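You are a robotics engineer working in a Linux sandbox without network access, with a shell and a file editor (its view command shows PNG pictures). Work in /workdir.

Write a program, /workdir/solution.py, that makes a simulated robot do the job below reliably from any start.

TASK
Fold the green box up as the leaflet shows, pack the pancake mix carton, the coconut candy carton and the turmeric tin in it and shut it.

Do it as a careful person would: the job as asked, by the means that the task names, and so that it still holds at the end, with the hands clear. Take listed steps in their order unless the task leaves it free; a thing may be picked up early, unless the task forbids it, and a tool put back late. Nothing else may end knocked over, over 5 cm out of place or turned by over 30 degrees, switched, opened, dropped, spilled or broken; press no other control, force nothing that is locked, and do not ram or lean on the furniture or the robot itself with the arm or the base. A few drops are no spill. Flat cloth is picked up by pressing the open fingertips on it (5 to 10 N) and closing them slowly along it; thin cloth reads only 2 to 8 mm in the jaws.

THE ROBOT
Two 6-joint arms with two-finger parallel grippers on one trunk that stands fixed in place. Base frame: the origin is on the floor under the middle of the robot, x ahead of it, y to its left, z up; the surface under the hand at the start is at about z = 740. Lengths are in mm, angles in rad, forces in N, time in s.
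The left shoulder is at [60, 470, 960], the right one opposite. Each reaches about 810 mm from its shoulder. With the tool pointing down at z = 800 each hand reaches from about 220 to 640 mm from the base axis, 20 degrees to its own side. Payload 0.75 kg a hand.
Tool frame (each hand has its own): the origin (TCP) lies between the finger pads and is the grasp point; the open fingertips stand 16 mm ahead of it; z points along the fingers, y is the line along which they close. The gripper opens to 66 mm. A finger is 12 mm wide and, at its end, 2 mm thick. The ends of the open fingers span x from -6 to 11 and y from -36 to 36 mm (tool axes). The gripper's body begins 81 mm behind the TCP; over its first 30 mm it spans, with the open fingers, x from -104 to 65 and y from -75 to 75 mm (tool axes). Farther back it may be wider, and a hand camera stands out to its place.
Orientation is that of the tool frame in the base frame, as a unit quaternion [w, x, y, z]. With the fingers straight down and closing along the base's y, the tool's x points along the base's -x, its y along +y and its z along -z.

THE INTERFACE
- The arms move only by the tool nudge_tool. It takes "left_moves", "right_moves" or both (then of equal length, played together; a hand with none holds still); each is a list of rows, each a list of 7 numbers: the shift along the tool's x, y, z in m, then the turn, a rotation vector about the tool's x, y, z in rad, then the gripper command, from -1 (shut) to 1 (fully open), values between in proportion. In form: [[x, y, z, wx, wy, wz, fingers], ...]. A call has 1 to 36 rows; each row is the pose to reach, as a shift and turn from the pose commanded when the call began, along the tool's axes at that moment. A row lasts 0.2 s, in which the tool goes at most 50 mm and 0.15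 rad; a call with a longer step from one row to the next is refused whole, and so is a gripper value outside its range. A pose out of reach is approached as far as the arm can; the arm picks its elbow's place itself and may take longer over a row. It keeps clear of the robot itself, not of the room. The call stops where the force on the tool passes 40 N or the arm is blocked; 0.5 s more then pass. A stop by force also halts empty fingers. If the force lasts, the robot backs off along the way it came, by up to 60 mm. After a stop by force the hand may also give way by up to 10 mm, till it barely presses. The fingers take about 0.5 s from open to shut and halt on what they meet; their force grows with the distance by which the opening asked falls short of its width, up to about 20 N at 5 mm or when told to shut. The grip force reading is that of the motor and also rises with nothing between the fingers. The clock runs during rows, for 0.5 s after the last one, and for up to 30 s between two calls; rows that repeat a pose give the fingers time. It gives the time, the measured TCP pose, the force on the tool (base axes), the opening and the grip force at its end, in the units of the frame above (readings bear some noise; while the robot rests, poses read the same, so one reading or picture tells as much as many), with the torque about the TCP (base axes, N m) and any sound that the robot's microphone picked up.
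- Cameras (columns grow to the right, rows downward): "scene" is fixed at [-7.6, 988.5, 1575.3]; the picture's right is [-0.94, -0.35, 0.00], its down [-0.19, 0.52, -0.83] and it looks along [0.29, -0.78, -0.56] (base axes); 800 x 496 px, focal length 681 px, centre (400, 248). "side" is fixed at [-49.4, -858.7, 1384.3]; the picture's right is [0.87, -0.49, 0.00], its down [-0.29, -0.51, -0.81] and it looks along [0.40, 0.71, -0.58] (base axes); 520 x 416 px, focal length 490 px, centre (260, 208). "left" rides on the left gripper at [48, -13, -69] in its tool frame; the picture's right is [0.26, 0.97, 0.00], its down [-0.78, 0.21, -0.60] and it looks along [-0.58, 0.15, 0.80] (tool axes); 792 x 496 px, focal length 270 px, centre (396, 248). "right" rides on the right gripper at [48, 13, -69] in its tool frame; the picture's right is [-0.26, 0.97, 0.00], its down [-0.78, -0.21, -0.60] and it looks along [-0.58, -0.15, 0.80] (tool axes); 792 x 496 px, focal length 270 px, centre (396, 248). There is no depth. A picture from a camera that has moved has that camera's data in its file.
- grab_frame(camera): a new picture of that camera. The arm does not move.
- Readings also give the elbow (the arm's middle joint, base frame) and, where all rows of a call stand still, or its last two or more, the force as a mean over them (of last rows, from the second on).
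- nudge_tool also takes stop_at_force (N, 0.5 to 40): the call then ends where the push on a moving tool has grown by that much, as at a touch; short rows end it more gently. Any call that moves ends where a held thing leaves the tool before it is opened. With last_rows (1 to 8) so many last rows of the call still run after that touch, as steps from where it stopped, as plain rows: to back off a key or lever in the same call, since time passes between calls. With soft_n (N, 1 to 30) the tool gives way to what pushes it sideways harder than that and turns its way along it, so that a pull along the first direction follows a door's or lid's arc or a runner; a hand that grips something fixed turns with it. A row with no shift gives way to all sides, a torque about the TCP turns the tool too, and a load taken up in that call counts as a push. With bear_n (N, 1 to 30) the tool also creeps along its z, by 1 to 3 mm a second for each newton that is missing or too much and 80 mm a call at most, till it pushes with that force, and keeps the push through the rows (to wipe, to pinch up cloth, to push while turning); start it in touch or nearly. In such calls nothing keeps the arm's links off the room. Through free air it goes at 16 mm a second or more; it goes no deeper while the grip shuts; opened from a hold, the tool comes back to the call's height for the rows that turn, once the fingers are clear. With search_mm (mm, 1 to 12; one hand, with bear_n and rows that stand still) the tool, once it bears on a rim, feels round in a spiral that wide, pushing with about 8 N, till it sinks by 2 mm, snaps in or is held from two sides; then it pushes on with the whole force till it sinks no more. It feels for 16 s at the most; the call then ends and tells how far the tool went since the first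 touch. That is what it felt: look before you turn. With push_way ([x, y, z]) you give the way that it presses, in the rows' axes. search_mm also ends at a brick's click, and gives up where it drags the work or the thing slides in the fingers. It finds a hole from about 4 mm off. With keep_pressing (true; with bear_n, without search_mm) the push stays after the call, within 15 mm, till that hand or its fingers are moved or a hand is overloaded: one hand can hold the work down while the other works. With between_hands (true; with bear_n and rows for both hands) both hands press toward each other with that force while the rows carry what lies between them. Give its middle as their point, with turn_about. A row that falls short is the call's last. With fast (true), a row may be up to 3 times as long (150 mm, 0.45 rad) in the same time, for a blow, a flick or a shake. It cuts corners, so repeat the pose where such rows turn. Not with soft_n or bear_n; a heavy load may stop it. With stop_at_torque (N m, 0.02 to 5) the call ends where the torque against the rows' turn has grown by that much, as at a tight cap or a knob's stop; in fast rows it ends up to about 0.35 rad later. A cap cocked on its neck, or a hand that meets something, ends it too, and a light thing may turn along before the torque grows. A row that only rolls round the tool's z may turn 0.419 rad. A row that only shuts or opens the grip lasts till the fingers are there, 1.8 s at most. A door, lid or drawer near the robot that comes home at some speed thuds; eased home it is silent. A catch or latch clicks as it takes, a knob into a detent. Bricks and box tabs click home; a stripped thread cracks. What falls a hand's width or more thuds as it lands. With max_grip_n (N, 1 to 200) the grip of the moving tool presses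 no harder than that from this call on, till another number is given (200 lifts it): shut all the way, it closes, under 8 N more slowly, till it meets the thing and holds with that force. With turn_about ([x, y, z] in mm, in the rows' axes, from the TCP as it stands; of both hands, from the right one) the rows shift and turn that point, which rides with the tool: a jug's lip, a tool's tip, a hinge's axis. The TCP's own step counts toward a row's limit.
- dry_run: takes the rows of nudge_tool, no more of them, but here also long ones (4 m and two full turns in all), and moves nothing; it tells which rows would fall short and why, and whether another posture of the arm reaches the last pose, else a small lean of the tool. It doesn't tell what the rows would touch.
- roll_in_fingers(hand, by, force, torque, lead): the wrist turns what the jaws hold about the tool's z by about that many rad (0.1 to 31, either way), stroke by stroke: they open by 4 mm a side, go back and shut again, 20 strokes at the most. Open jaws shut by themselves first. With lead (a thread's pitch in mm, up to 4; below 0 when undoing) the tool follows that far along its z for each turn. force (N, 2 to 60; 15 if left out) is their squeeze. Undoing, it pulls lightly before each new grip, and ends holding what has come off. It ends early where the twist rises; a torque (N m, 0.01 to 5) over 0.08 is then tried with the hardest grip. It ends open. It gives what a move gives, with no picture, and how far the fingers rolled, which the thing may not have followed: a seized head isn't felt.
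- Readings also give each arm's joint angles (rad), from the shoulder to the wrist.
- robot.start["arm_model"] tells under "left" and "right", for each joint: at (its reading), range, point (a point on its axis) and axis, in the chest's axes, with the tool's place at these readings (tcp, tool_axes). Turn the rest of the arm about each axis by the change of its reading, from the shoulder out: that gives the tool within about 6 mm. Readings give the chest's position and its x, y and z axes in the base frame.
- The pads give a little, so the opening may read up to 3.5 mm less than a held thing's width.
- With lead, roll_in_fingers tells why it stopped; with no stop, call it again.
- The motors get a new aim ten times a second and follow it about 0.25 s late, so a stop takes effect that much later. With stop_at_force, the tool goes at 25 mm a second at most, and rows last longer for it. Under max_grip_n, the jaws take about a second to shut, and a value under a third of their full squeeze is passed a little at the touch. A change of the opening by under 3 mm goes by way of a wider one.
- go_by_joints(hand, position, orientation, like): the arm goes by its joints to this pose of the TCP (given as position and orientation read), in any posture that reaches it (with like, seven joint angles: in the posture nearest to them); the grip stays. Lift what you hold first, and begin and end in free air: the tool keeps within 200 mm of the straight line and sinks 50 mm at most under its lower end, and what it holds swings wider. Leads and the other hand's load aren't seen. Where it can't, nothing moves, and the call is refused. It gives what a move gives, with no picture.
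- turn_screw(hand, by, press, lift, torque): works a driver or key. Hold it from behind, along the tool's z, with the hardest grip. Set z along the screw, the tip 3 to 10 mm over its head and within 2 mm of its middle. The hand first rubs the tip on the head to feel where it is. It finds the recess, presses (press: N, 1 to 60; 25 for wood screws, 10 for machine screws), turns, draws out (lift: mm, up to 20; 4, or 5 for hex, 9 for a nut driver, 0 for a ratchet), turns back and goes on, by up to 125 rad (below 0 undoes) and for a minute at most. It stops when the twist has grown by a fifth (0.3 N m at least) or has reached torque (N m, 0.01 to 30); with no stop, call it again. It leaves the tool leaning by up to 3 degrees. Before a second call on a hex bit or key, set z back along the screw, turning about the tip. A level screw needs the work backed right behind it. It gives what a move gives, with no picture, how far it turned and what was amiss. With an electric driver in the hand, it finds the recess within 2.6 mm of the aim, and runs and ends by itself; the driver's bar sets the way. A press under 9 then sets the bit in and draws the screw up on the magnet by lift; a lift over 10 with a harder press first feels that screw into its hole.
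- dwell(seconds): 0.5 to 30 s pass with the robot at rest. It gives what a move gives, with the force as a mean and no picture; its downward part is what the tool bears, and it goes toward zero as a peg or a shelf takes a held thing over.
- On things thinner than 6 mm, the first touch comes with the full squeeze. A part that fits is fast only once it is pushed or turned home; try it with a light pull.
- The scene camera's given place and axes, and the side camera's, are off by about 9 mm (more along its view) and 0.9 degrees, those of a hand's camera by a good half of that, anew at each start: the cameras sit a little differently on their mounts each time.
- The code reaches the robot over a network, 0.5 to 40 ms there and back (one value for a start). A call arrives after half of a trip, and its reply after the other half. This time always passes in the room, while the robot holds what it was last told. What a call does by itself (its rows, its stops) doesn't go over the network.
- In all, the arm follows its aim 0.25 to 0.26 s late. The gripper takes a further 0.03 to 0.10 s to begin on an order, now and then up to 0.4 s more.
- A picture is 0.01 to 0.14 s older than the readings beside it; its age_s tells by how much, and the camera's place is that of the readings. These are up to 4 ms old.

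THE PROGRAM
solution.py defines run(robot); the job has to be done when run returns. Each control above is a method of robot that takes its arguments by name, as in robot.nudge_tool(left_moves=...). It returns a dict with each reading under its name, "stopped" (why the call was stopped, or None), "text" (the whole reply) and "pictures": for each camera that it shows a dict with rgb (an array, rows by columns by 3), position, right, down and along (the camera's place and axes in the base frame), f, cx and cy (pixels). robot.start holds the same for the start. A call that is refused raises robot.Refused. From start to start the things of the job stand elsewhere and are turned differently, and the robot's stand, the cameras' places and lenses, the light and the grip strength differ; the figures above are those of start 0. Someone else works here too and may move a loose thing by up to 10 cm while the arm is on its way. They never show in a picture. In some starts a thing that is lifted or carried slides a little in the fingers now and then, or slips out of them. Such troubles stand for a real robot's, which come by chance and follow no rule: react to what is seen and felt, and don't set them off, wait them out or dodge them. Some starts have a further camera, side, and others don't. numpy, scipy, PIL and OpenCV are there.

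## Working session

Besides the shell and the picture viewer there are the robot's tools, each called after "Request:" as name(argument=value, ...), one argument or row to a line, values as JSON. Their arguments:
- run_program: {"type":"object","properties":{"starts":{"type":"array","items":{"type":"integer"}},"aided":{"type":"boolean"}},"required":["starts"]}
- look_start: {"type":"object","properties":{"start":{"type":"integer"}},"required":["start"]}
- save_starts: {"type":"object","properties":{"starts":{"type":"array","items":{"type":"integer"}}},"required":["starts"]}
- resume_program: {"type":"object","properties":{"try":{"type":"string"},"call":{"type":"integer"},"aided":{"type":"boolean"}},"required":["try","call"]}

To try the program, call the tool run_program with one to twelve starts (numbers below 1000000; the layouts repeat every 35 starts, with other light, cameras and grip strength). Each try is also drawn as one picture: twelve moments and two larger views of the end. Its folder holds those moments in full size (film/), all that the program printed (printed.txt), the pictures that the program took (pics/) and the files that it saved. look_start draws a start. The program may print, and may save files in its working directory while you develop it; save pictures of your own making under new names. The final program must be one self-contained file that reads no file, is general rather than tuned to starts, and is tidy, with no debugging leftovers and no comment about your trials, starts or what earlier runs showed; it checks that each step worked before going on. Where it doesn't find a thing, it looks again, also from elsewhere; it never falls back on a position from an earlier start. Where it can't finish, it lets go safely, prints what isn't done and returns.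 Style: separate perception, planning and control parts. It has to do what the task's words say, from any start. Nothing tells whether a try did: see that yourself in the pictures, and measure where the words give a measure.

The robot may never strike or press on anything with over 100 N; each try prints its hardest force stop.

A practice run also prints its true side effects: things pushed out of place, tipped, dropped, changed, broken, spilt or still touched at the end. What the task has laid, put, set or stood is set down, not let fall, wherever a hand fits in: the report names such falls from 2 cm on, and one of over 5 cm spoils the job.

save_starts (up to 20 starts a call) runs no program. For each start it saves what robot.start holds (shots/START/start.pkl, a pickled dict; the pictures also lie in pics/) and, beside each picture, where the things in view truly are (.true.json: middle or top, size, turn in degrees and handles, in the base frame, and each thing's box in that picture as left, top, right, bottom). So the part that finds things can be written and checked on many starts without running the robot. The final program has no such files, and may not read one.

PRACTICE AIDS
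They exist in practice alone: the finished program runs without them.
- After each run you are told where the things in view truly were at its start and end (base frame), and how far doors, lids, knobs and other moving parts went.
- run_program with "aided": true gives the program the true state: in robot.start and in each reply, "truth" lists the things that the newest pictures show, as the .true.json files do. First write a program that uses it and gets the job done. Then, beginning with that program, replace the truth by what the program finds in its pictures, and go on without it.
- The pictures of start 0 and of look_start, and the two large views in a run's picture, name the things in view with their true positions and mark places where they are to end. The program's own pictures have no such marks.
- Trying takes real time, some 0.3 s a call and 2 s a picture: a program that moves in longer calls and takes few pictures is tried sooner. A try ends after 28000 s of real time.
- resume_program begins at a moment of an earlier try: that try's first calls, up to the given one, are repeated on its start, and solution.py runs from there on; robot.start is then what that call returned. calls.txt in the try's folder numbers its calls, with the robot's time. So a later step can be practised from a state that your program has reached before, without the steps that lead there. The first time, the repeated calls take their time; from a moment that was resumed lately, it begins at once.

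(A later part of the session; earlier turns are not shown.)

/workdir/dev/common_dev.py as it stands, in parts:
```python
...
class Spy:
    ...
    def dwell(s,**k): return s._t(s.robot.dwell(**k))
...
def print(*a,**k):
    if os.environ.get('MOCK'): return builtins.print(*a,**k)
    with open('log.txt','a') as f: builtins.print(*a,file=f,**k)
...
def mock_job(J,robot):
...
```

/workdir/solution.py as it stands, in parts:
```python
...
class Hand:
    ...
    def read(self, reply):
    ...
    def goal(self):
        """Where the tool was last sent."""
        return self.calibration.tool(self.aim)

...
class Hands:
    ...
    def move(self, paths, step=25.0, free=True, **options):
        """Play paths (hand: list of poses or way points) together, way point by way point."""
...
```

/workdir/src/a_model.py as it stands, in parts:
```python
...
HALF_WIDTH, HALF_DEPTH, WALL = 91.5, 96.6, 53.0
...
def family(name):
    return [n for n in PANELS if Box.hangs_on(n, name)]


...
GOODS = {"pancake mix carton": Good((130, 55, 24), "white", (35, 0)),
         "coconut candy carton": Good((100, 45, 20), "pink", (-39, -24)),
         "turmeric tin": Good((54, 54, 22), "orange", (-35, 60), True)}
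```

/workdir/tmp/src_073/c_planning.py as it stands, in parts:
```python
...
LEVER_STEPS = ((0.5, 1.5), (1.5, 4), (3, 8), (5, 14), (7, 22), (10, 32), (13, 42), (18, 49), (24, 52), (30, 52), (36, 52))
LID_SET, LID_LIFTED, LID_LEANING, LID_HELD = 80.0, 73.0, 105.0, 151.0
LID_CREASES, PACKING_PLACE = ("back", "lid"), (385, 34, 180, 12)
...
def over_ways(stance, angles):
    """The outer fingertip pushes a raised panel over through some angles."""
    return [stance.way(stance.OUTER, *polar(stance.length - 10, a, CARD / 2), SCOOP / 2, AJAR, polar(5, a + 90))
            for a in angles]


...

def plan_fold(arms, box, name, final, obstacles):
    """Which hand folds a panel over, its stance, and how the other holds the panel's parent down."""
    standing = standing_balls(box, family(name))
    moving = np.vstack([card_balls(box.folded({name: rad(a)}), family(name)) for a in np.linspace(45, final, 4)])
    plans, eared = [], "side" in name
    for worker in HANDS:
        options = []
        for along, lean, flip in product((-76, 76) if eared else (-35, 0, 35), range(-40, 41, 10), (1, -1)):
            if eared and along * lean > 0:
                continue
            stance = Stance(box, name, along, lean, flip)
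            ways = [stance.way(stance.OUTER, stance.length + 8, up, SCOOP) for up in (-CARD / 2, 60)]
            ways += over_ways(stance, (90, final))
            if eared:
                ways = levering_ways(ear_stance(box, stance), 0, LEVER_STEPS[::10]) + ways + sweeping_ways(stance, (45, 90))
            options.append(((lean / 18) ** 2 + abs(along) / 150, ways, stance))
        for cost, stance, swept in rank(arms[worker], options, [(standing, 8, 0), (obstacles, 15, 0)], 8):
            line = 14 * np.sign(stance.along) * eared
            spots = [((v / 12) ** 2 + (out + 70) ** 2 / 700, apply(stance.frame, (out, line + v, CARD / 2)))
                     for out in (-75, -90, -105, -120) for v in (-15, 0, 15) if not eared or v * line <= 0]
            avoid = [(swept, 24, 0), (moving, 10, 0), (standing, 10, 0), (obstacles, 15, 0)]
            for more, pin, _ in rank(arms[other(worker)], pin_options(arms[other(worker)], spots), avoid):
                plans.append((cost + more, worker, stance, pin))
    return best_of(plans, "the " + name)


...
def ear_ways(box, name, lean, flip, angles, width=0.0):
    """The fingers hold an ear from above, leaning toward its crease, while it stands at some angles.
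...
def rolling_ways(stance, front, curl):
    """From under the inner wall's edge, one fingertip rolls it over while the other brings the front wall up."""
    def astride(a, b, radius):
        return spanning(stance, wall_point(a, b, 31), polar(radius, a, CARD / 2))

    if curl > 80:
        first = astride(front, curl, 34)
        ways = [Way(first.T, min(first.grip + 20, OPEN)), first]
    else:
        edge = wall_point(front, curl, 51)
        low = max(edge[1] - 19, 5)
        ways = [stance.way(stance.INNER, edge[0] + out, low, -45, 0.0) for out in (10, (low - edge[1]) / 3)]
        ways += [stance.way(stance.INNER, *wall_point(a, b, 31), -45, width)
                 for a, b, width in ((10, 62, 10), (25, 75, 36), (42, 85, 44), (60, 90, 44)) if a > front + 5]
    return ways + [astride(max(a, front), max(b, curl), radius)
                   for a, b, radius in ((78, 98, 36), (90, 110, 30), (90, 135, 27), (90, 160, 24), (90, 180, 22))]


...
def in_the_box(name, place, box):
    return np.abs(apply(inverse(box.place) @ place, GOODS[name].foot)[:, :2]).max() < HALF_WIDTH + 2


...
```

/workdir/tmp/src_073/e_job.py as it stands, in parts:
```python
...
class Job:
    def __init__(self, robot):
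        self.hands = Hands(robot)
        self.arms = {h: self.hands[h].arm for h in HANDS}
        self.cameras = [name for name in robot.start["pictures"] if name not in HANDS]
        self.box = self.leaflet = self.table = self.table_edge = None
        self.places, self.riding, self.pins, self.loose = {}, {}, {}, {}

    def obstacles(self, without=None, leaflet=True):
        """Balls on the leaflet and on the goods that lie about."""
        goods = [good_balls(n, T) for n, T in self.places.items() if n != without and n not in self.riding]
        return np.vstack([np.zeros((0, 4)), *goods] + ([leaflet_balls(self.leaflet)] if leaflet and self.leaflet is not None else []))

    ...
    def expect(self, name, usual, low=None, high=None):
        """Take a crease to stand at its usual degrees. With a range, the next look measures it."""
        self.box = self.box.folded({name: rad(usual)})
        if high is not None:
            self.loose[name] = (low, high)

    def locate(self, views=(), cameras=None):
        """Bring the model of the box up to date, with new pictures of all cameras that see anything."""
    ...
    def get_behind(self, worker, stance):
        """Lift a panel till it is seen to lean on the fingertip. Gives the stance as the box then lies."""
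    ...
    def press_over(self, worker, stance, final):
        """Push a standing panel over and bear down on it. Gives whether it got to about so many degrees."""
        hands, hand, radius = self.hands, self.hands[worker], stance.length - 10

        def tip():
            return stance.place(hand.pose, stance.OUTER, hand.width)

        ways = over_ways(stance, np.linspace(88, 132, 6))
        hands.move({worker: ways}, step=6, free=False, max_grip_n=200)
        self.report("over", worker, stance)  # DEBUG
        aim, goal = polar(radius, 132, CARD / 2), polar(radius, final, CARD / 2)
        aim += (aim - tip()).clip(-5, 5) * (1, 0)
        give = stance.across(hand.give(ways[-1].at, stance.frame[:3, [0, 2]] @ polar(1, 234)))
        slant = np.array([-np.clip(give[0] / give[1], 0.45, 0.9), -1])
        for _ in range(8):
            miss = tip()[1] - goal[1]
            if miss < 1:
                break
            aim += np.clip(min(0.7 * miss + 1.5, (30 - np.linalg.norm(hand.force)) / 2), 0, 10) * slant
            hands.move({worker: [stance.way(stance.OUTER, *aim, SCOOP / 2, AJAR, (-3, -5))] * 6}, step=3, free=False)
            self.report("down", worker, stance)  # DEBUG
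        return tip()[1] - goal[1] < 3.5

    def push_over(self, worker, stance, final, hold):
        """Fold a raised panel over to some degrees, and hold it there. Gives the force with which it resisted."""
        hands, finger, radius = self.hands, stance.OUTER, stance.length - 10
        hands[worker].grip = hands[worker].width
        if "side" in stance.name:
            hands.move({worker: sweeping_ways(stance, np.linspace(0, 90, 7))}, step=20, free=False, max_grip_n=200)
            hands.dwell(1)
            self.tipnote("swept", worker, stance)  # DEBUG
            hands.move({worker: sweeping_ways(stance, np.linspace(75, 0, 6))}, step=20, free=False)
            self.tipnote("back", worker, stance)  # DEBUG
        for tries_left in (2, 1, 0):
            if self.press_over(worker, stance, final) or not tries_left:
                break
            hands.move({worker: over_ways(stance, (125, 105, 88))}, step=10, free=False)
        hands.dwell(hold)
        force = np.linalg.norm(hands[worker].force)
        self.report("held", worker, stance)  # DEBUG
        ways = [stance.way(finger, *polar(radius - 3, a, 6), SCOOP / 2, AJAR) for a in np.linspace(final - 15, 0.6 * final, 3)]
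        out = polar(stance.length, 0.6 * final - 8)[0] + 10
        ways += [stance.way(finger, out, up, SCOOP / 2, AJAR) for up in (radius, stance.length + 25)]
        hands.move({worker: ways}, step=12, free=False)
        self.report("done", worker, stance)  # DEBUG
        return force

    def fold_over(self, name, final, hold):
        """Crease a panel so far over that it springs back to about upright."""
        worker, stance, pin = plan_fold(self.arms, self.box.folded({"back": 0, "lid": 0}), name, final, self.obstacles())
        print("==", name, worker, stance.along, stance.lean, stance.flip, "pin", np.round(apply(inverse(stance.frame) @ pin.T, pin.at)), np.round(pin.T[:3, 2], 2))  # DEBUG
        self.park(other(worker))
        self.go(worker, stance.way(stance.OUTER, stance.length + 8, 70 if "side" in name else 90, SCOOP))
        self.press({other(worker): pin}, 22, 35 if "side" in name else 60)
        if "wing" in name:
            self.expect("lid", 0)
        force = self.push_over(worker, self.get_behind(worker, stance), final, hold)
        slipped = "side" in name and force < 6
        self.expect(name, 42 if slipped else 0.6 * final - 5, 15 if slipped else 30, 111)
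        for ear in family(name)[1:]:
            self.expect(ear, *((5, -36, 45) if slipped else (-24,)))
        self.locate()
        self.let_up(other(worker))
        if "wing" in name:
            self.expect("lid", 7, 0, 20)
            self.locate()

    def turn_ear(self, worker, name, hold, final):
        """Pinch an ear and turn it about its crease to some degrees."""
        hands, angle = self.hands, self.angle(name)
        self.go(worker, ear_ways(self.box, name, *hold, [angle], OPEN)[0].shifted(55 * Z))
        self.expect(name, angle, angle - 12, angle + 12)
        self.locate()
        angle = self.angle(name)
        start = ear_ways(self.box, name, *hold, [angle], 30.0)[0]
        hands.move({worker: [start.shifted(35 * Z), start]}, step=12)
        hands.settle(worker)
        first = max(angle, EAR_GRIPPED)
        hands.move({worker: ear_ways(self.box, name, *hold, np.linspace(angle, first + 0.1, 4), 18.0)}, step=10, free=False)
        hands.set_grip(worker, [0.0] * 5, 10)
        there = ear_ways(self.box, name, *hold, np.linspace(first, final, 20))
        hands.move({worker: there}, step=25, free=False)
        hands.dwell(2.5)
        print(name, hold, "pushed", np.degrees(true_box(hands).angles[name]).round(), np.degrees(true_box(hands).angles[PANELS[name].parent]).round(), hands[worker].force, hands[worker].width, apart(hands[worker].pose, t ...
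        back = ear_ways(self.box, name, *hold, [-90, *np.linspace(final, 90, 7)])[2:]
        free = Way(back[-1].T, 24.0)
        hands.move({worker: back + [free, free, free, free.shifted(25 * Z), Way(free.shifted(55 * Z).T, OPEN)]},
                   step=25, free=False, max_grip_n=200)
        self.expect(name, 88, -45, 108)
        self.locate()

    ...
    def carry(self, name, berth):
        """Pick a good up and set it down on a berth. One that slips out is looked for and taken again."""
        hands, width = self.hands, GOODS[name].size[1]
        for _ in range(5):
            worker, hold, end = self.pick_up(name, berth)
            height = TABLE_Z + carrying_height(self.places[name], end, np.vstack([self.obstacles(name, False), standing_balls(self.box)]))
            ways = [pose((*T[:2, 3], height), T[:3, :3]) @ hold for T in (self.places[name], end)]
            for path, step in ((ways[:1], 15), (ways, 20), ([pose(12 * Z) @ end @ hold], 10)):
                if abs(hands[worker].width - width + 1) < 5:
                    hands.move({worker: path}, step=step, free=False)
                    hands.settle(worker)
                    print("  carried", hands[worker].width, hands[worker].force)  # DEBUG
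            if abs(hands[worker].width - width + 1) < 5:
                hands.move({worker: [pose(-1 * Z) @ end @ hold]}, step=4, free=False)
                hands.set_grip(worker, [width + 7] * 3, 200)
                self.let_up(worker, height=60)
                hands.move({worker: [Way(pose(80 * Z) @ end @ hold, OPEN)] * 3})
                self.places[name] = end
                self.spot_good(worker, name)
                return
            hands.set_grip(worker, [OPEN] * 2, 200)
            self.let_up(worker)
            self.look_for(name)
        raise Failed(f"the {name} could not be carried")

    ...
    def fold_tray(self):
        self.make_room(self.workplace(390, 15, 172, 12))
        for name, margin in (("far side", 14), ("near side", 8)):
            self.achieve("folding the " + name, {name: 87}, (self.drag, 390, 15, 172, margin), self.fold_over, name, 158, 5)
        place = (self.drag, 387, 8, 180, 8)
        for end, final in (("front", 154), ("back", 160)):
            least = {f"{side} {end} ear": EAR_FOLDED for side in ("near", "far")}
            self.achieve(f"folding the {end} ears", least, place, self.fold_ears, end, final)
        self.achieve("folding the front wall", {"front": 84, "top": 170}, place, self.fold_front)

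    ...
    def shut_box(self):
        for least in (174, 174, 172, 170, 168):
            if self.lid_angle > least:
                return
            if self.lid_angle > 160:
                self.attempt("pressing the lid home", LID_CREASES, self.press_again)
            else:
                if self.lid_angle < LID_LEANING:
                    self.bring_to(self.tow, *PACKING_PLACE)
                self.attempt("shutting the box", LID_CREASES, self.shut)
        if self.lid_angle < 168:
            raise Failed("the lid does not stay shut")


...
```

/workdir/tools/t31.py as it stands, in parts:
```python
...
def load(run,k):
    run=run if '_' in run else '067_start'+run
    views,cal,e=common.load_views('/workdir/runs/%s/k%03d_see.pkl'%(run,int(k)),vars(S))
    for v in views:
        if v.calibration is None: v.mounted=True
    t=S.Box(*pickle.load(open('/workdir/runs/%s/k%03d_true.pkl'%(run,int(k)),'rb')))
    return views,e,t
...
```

```bash
cd /workdir; sed -n 120,175p dev/common_dev.py | cut -c1-330; grep -n "GOODS = " -A3 tmp/src_072/a_model.py; ls runs/073_start72 | grep -v pkl; tail -5 runs/073_start72/printed.txt | cut -c1-300
```

```text
    try: _locate(self,*a,**k)
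    finally:
      if 'green box' in _known:
        t=true_box(self.hands); b=self.box
        d=apply(inverse(t.place),b.place[:3,3])[:2]; dy=np.degrees(wrap(yaw_of(b.place)-yaw_of(t.place)))
        errs={n:np.degrees(b.angles[n]-t.angles[n]) for n in PANELS}
        lim=lambda n:(2.5 if t.angles['lid']+t.angles['back']<.15 else 6) if n in('lid','back') else 30 if n in('top','inner','front') else 14 if 'ear' in n else 10
        bad=[n for n in loose if abs(errs[n])>lim(n)]; far=np.abs(d).max()>8 or abs(dy)>3
        print('  SEE k%d'%_count[0],'BAD' if bad or far else '',np.round(d,1),'%.1f'%dy,' '.join('%s%s %.0f:%+.0f'%('' if n in loose else '~',''.join(w[0] for w in n.split()) if ' ' in n else n,np.degrees(t.angles[n]),e) for n,e in errs.items() if n in loose or abs(e)>9))
        pickle.dump((t.place,t.angles),open('k%03d_true.pkl'%_count[0],'wb'))
        if OVERRIDE[0] and (bad or far): self.box=Box(t.place,b.angles|{n:t.angles[n] for n in loose})
Job.locate=dev_locate
_survey=Job.survey
def dev_survey(self):
    _known.update({t['name']:t for t in self.hands.robot.start.get('truth',[])})
    _survey(self)
    if 'truth' in self.hands.robot.start:
        GAUGE[0]=self.box.place@inverse(true_box(self.hands).place)
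    pickle.dump(dict({k:v for k,v in vars(self).items() if k not in('hands','arms','box')},gauge=GAUGE[0],mounts=self.hands.mounts),open('job.pkl','wb'))
Job.survey=dev_survey
def dev_report(self,t,h,S):
    H=self.hands; hand=H[h]; b=true_box(H); a=b.angles[S.name]; S2=S.on(b); p=S2.place(hand.pose,1,hand.width)
    sh=apply(inverse(S.frame)@S2.frame,[0,0,0])
    print(t,'tip',np.round(p,1),'r,u %.1f %.1f'%(p@(np.cos(a),np.sin(a)),p@(-np.sin(a),np.cos(a))),'F',np.round(S.across(hand.force)),'ang %.1f'%np.degrees(a),np.round(sh[:2]))
Job.report=dev_report
def job(robot,folder):
    H,box=resume(robot); H.robot=Spy(robot)
    J=Job.__new__(Job); J.hands=H; J.arms={h:H[h].arm for h in HANDS}
    vars(J).update(pickle.load(open('/workdir/runs/%s/job.pkl'%folder,'rb'))); GAUGE[0]=J.gauge; J.riding={}; J.loose={}; J.table=J.table>.4
    for c,m in J.mounts.items():
        if m.shape==(6,): v=H.look(c); v.slack=m; v.update(); m=v.camera
        H.mounts[c]=m
    for c in (*HANDS,*J.cameras): H.robot.grab_frame(camera=c)
    J.box=true_box(H)
    for n in GOODS:
        if n in _known: J.places[n]=GAUGE[0]@on_table(*_known[n]['centre'][:2],rad(_known[n]['yaw']))
        if in_the_box(n,J.places[n],J.box): J.riding[n]=inverse(J.box.place)@J.places[n]
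    return J
def state(J): print('STATE t%.0f'%J.hands.reply['t'],np.round(J.box.place[:2,3]),round(np.degrees(yaw_of(J.box.place))),{''.join(w[0] for w in n.split()) if ' ' in n else n:round(np.degrees(a)) for n,a in J.box.angles.items() if abs(a)>.03})

def short(b,least=.03): return ' '.join('%s=%.0f'%(''.join(w[0] for w in n.split()) if ' ' in n else n,np.degrees(a)) for n,a in b.angles.items() if abs(a)>least)

import builtins
def print(*a,**k):
    if os.environ.get('MOCK'): return builtins.print(*a,**k)
    with open('log.txt','a') as f: builtins.print(*a,file=f,**k)
def say(*a): builtins.print(*a); print(*a) if not os.environ.get('MOCK') else 0
def start_number(): return int(os.getcwd().split('start')[-1]) if 'start' in os.getcwd() else int(os.environ.get('START',0))
def mock_job(J,robot):
    J.box=Box(truth_box(robot.start)); V=[View(p) for p in robot.start['pictures'].values()]; J.table_edge=find_table_edge(V); J.leaflet=find_leaflet(V); J.table=GRID[...,0]>J.table_edge; print('edge',J.table_edge,'leaflet',None if J.leaflet is None else np.round(J.leaflet[:2,3])); _known.update({t['name']:t for t in robot.start
    J.places={n:on_table(*_known[n]['centre'][:2],rad(_known[n]['yaw'])) for n in GOODS}; Job.spot_good=lambda s,w,n:True
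    def after(name,effect):
        f=getattr(Job,name)
        def g(s,*a):
            r=f(s,*a); effect(s,*a); return r
        setattr(Job,name,g)
318:GOODS = {"pancake mix carton": Good((130, 55, 24), "white", (35, 0)),
319-         "coconut candy carton": Good((100, 45, 20), "pink", (-39, -28)),
320-         "turmeric tin": Good((54, 54, 22), "orange", (-36, 58), True)}
calls.txt
film
film.png
log.txt
pics
printed.txt
solution.py
END t1227 176 ['pancake mix carton', 'coconut candy carton', 'turmeric tin']
```

```bash
cd /workdir; ls runs/073_start72/pics | tail -8; ls runs/073_start72/film; python3 - <<'E'
import json,glob
f=sorted(glob.glob('runs/073_start72/pics/*.json'))[-1]
print(f, str(json.load(open(f)))[:600])
E
sed -n 175,200p dev/common_dev.py | cut -c1-400; grep -n "turmeri\|coconut" runs/072_start46/log.txt runs/072_start67/log.txt | cut -c1-160 | tail -32
```

```text
897_left.json
897_left.png
898_right.json
898_right.png
899_scene.json
899_scene.png
900_side.json
900_side.png
00_0s.png
01_456s.png
02_718s.png
03_978s.png
04_1144s.png
05_1172s.png
06_1179s.png
07_1189s.png
08_1202s.png
09_1212s.png
10_1216s.png
11_1227s.png
runs/073_start72/pics/900_side.json {'position': [815.7, 462.3, 1633.9], 'right': [-0.7077, 0.7065, 0.0], 'down': [0.5597, 0.5607, -0.6102], 'along': [-0.4311, -0.4318, -0.7923], 'f': 410.8, 'cx': 260.0, 'cy': 208.0, 'age_s': 0.089}
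        setattr(Job,name,g)
    after('snap_tabs',lambda s,S:setattr(s.hands,'heard','click, click'))
    after('pick_up',lambda s,n,b:[setattr(s.hands[h],'width',GOODS[n].size[1]) for h in HANDS])
    Job.carry=lambda s,n,b:(s.pick_up(n,b),s.let_up(*HANDS),s.places.__setitem__(n,b))
    def fetched(s,n,views=()): s.places[n]=pose(-65*X)@s.places[n]
    Job.look_for=fetched
    _po=Job.push_over; Job.push_over=lambda s,*a:(_po(s,*a),20)[1]
    _take=Hands.take
    def take(s,r):
        _take(s,r); s['right'].width=max(s['right'].width,2); s['right'].force=s['right'].force+(0,-6,0)
    Hands.take=take
runs/072_start46/log.txt:3:  found coconut 2.08 [592. 412.]
runs/072_start46/log.txt:4:  found turmeri 1.83 [484. 432.]
runs/072_start46/log.txt:251:  plan carrying the coconut candy carton 1.5
runs/072_start46/log.txt:252:  spot coconut [ 1. -2.] 1.0
runs/072_start46/log.txt:253:coconut left width 44.4 24.2 [438.  71.]
runs/072_start46/log.txt:258:  spot coconut [-1.  4.] 0.99
runs/072_start46/log.txt:262:  plan carrying the turmeric tin 3.2
runs/072_start46/log.txt:263:  spot turmeri [6. 7.] 0.6
runs/072_start46/log.txt:264:turmeri left width 51.9 24.0 [440. -14.]
runs/072_start46/log.txt:269:  spot turmeri [ 5. -1.] 0.64
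runs/072_start46/log.txt:324:END t1168 179 ['pancake mix carton', 'coconut candy carton', 'turmeric tin']
runs/072_start67/log.txt:3:  found coconut 2.01 [456. 316.]
runs/072_start67/log.txt:4:  found turmeri 1.87 [344. 480.]
runs/072_start67/log.txt:13:  plan carrying the coconut candy carton 0.2
runs/072_start67/log.txt:14:  spot coconut [ 2. -1.] 1.0
runs/072_start67/log.txt:15:coconut left width 44.2 31.1 [480. 420.]
runs/072_start67/log.txt:20:  spot coconut [-2. -3.] 1.0
runs/072_start67/log.txt:252:  plan carrying the coconut candy carton 2.8
runs/072_start67/log.txt:253:  spot coconut [ 0. -0.] 1.0
runs/072_start67/log.txt:254:coconut left width 44.2 30.8 [427.  68.]
runs/072_start67/log.txt:259:  spot coconut [-1.  3.] 1.0
runs/072_start67/log.txt:263:  plan carrying the turmeric tin 4.1
runs/072_start67/log.txt:264:  spot turmeri [2. 3.] 0.58
runs/072_start67/log.txt:265:turmeri left width 51.2 31.2 [430. -20.]
runs/072_start67/log.txt:270:  spot turmeri [ 5. -3.] 0.67
runs/072_start67/log.txt:370:END t1325 176 ['pancake mix carton', 'coconut candy carton', 'turmeric tin']
```

```bash
cd /workdir; python3 - <<'E'
import pickle,glob,cv2,numpy as np
ims=[]
for s in (71,72,76,79,95):
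    fs=sorted(glob.glob(f'runs/073_start{s}/k*_spot.pkl'))
    fs=[f for f in fs if pickle.load(open(f,'rb'))['extra'][0].startswith('turm')]
    sel=[fs[-1]] if s!=71 else [fs[-3],fs[-1]]
    for f in sel:
        d=pickle.load(open(f,'rb')); im=cv2.imdecode(d['views'][0]['rgb'],1)[20:420,150:650]
        cv2.putText(im,f[9:21],(5,20),0,.7,(0,0,255),2); ims.append(im)
cv2.imwrite('tmp/v.png',np.vstack([np.hstack(ims[:3]),np.hstack(ims[3:6])]))
E
```

```text
(no output)
```

View /workdir/tmp/v.png

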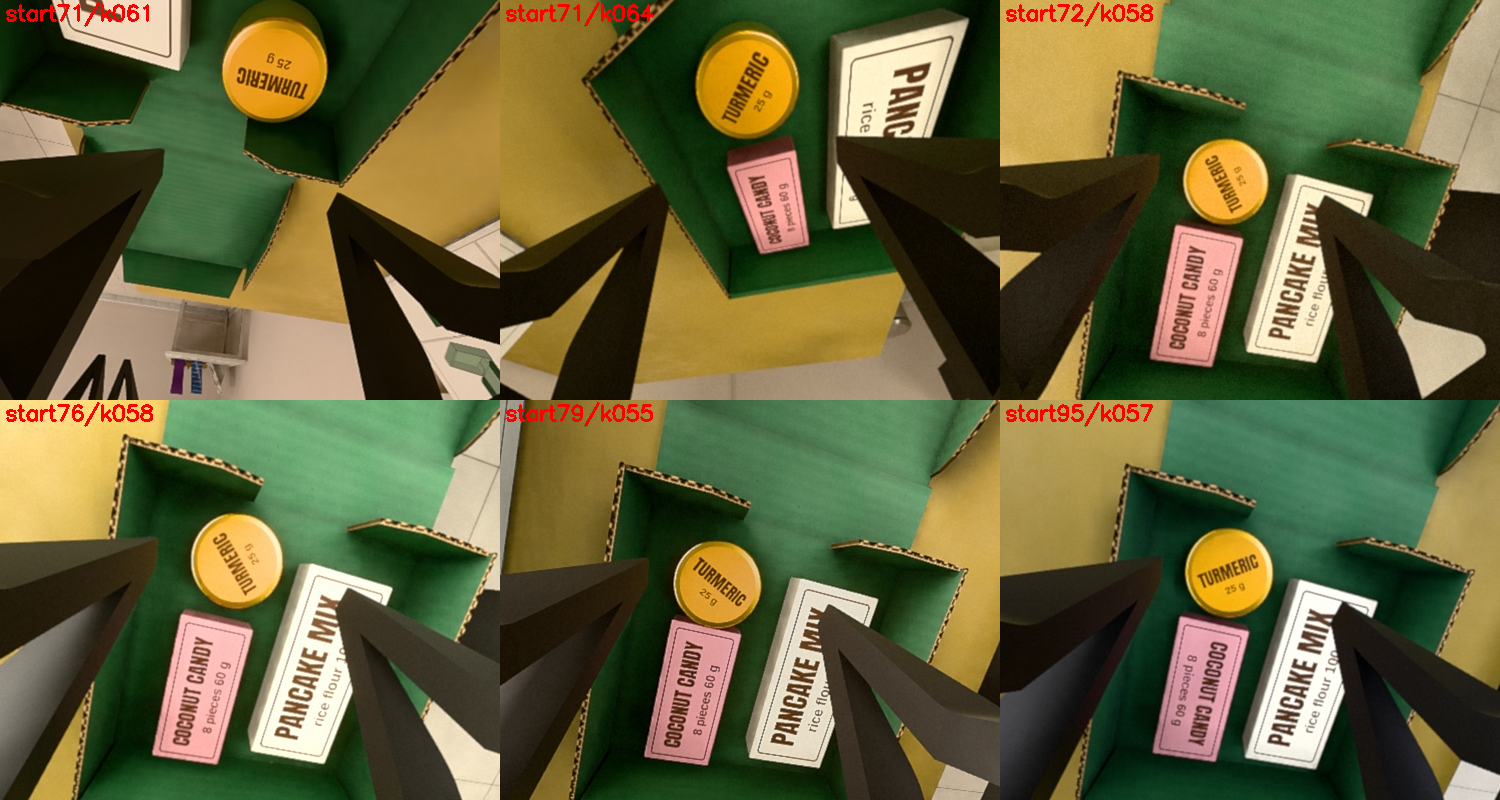

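```bash
cd /workdir; for d in runs/073_start*; do echo $d $(stat -c %y $d/solution.py | cut -c12-19) $(stat -c %y $d/job.pkl | cut -c12-19) $(stat -c %y $d/log.txt | cut -c12-19) $(stat -c %y $d/film.png | cut -c12-19) calls $(wc -l < $d/calls.txt) pics $(ls $d/pics/*.png | wc -l); done
python3 - <<'E'
import re
def sub(f,a,b,n=1):
    s=open(f).read(); assert s.count(a)==n,(f,a,s.count(a)); open(f,'w').write(s.replace(a,b))
J='src/e_job.py'; C='src/c_planning.py'; A='src/a_model.py'
sub(A,'(-39, -24)','(-39, -28)'); sub(A,'(-35, 60)','(-36, 57)')
sub(C,'.max() < HALF_WIDTH + 2','.max() < HALF_WIDTH + 11')
sub(C,'if a > front + 5]','if a > front]')
sub(C,'''def plan_fold(arms, box, name, final, obstacles):
    """Which hand folds a panel over, its stance, and how the other holds the panel's parent down."""''',
'''def plan_fold(arms, box, name, final, obstacles, shunned=None):
    """Which hand folds a panel over, its stance, and how the other holds the panel's parent down.

    One place along the crease may be shunned.
    """''')
sub(C,'options.append(((lean / 18) ** 2 + abs(along) / 150, ways, stance))','options.append(((lean / 18) ** 2 + abs(along) / 150 + 20 * (along == shunned), ways, stance))')
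sub(J,'self.places, self.riding, self.pins, self.loose = {}, {}, {}, {}','self.places, self.riding, self.pins, self.loose, self.jammed = {}, {}, {}, {}, {}')
sub(J,'"""Push a standing panel over and bear down on it. Gives whether it got to about so many degrees."""','"""Push a standing panel over and bear down on it. Gives by how many mm it stays short of some degrees."""')
sub(J,'''            if miss < 1:
                break
''','''            if miss < 1:
                break
''')
sub(J,'        return tip()[1] - goal[1] < 3.5\n','        return tip()[1] - goal[1]\n')
sub(J,'"""Fold a raised panel over to some degrees, and hold it there. Gives the force with which it resisted."""','"""Fold a raised panel over to some degrees, and hold it there. Gives its resistance and how far it stayed short."""')
sub(J,'''        for tries_left in (2, 1, 0):
            if self.press_over(worker, stance, final) or not tries_left:
                break
            hands.move({worker: over_ways(stance, (125, 105, 88))}, step=10, free=False)
        hands.dwell(hold)''','''        miss = self.press_over(worker, stance, final)
        hands.dwell(hold)''')
sub(J,'''        self.report("done", worker, stance)  # DEBUG
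        return force
''','''        self.report("done", worker, stance)  # DEBUG
        return force, miss
''')
sub(J,'''name, final, self.obstacles())
        print("==", name''','''name, final, self.obstacles(),
                                       self.jammed.pop(name, None))
        print("==", name''')
sub(J,'''        force = self.push_over(worker, self.get_behind(worker, stance), final, hold)
        slipped = "side" in name and force < 6
        self.expect(name, 42 if slipped else 0.6 * final - 5, 15 if slipped else 30, 111)
        for ear in family(name)[1:]:
            self.expect(ear, *((5, -36, 45) if slipped else (-24,)))
        self.locate()
''','''        force, miss = self.push_over(worker, self.get_behind(worker, stance), final, hold)
        print("  force", round(force), "miss", round(miss, 1))  # DEBUG
        if "side" in name:
            self.judge_side(stance, force, miss)
        else:
            self.expect(name, 0.6 * final - 5, 30, 111)
        self.locate()
''')
sub(J,'''    def fold_over(self, name, final, hold):''','''    def judge_side(self, stance, force, miss):
        """Tell by touch how a side came to rest. Where it stayed short, the ear at its other end has jammed."""
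        name, short = stance.name, np.clip(miss - 1.5, 0, 9)
        if force < 6:
            self.expect(name, 42, 15, 111)
        else:
            self.expect(name, 92 - 1.3 * short)
            self.jammed[name] = stance.along
        for ear in family(name)[1:]:
            self.expect(ear, *((5, -36, 45) if force < 6 else (2.2 * short - 24,)))

    def fold_over(self, name, final, hold):''')
sub(J,'''        back = ear_ways(self.box, name, *hold, [-90''','''        held = 1.6 < hands[worker].width < 7
        back = ear_ways(self.box, name, *hold, [-90''')
sub(J,'        self.expect(name, 88, -45, 108)\n','        self.expect(name, 88, *(() if held else (-45, 108)))\n')
sub(J,'{name: 87}, (self.drag','{name: 90}, (self.drag')
sub(J,'''        for least in (174, 174, 172, 170, 168):
            if self.lid_angle > least:
                return
''','''        for _ in range(5):
            if self.lid_angle > LID_SHUT:
                return
''')
sub(J,'if self.lid_angle < 168:','if self.lid_angle <= LID_SHUT:')
sub(C,'LID_SET, LID_LIFTED, LID_LEANING, LID_HELD = 80.0, 73.0, 105.0, 151.0','LID_SET, LID_LIFTED, LID_LEANING, LID_HELD, LID_SHUT = 80.0, 73.0, 105.0, 151.0, 173.0')
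sub('dev/common_dev.py','(_po(s,*a),20)[1]','(_po(s,*a),(20,MISS.pop(0) if MISS else 0))[1]')
sub('dev/common_dev.py','def mock_job(J,robot):','MISS=[float(x) for x in os.environ.get("MISS","").split()]\ndef mock_job(J,robot):')
sub('dev/common_dev.py',"s['right'].width=max(s['right'].width,2);","s['right'].width=max(s['right'].width,2); s['left'].width=max(s['left'].width,2);")
E
grep -n "short" src/e_job.py | grep -v DEBUG; tools/build.sh dev/common_dev.py dev/e32.py; cd tmp; for k in 10 20; do (MISS="9.4 0 9.4 0" LAYOUT=$k START=$k N=1100 python3 ../tools/mock.py | grep -E "Trouble|Stopped|Error|END|==|plan the" | head -20 > m$k.txt) & done; wait; cat m10.txt m20.txt
```

```text
runs/073_start71 03:53:35 03:55:01 04:28:50 00:00:00 calls 999 pics 326
runs/073_start72 03:53:35 03:54:59 04:25:24 00:00:00 calls 866 pics 267
runs/073_start76 03:53:33 03:55:00 04:23:40 00:00:00 calls 830 pics 271
runs/073_start79 03:52:47 03:54:21 04:22:34 00:00:00 calls 747 pics 256
runs/073_start80 03:53:29 03:54:53 04:16:25 00:00:00 calls 606 pics 180
runs/073_start85 03:52:48 03:54:22 04:05:58 00:00:00 calls 345 pics 102
runs/073_start90 03:52:42 03:54:12 04:18:19 00:00:00 calls 671 pics 181
runs/073_start95 03:52:47 03:54:22 04:22:32 00:00:00 calls 784 pics 257
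171:            short = {h: (shifts[h][-1] - hands[h].pose[:3, 3] + first[h]) * (1, 1, 0) for h in HANDS}
173:            if max(map(np.linalg.norm, short.values())) < 3:
175:            lead = {h: lead[h] + short[h] for h in HANDS}
384:        """Push a standing panel over and bear down on it. Gives by how many mm it stays short of some degrees."""
407:        """Fold a raised panel over to some degrees, and hold it there. Gives its resistance and how far it stayed short."""
428:        """Tell by touch how a side came to rest. Where it stayed short, the ear at its other end has jammed."""
429:        name, short = stance.name, np.clip(miss - 1.5, 0, 9)
433:            self.expect(name, 92 - 1.3 * short)
436:            self.expect(ear, *((5, -36, 45) if force < 6 else (2.2 * short - 24,)))
  plan the far side 9.8
== far side right -76 30 1 pin [-90.   1.   1.] [ 0.62 -0.41 -0.67]
  plan the far side 17.0
== far side left 76 -30 -1 pin [-105.   -1.    1.] [ 0.53  0.37 -0.77]
  plan the near side 14.2
== near side left -76 30 1 pin [-120.    1.    1.] [ 0.1   0.64 -0.77]
  plan the near side 34.2
== near side left -76 30 1 pin [-120.    1.    1.] [ 0.1   0.64 -0.77]
  plan the near front ear 0.2
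  plan the far front ear 0.8
  plan the near back ear 0.4
  plan the far back ear 2.6
  plan the front wall 0.0
== front 0 1 pin [-0. 45.  3.] [ 0.21  0.27 -0.94]
  plan the far wing 0.0
  plan the near wing 0.5
  plan the flap 0.0
  plan the far wing 8.3
== far wing right -35 20 1 pin [-90.  15.   1.] [ 0.52 -0.38 -0.77]
  plan the near wing 7.5
  plan the far side 9.8
== far side right -76 30 1 pin [-90.   1.   1.] [ 0.62 -0.41 -0.67]
  plan the far side 17.0
== far side left 76 -30 -1 pin [-105.   -1.    1.] [ 0.53  0.37 -0.77]
  plan the near side 14.2
== near side left -76 30 1 pin [-120.    1.    1.] [ 0.1   0.64 -0.77]
  plan the near side 34.2
== near side left -76 30 1 pin [-120.    1.    1.] [ 0.1   0.64 -0.77]
  plan the near front ear 0.2
  plan the far front ear 0.8
  plan the near back ear 0.4
  plan the far back ear 2.6
  plan the front wall 0.0
== front 0 1 pin [-0. 45.  3.] [ 0.21  0.27 -0.94]
  plan the far wing 0.0
  plan the near wing 0.5
  plan the flap 0.0
  plan the far wing 8.3
== far wing right -35 20 1 pin [-90.  15.   1.] [ 0.52 -0.38 -0.77]
  plan the near wing 7.5
```

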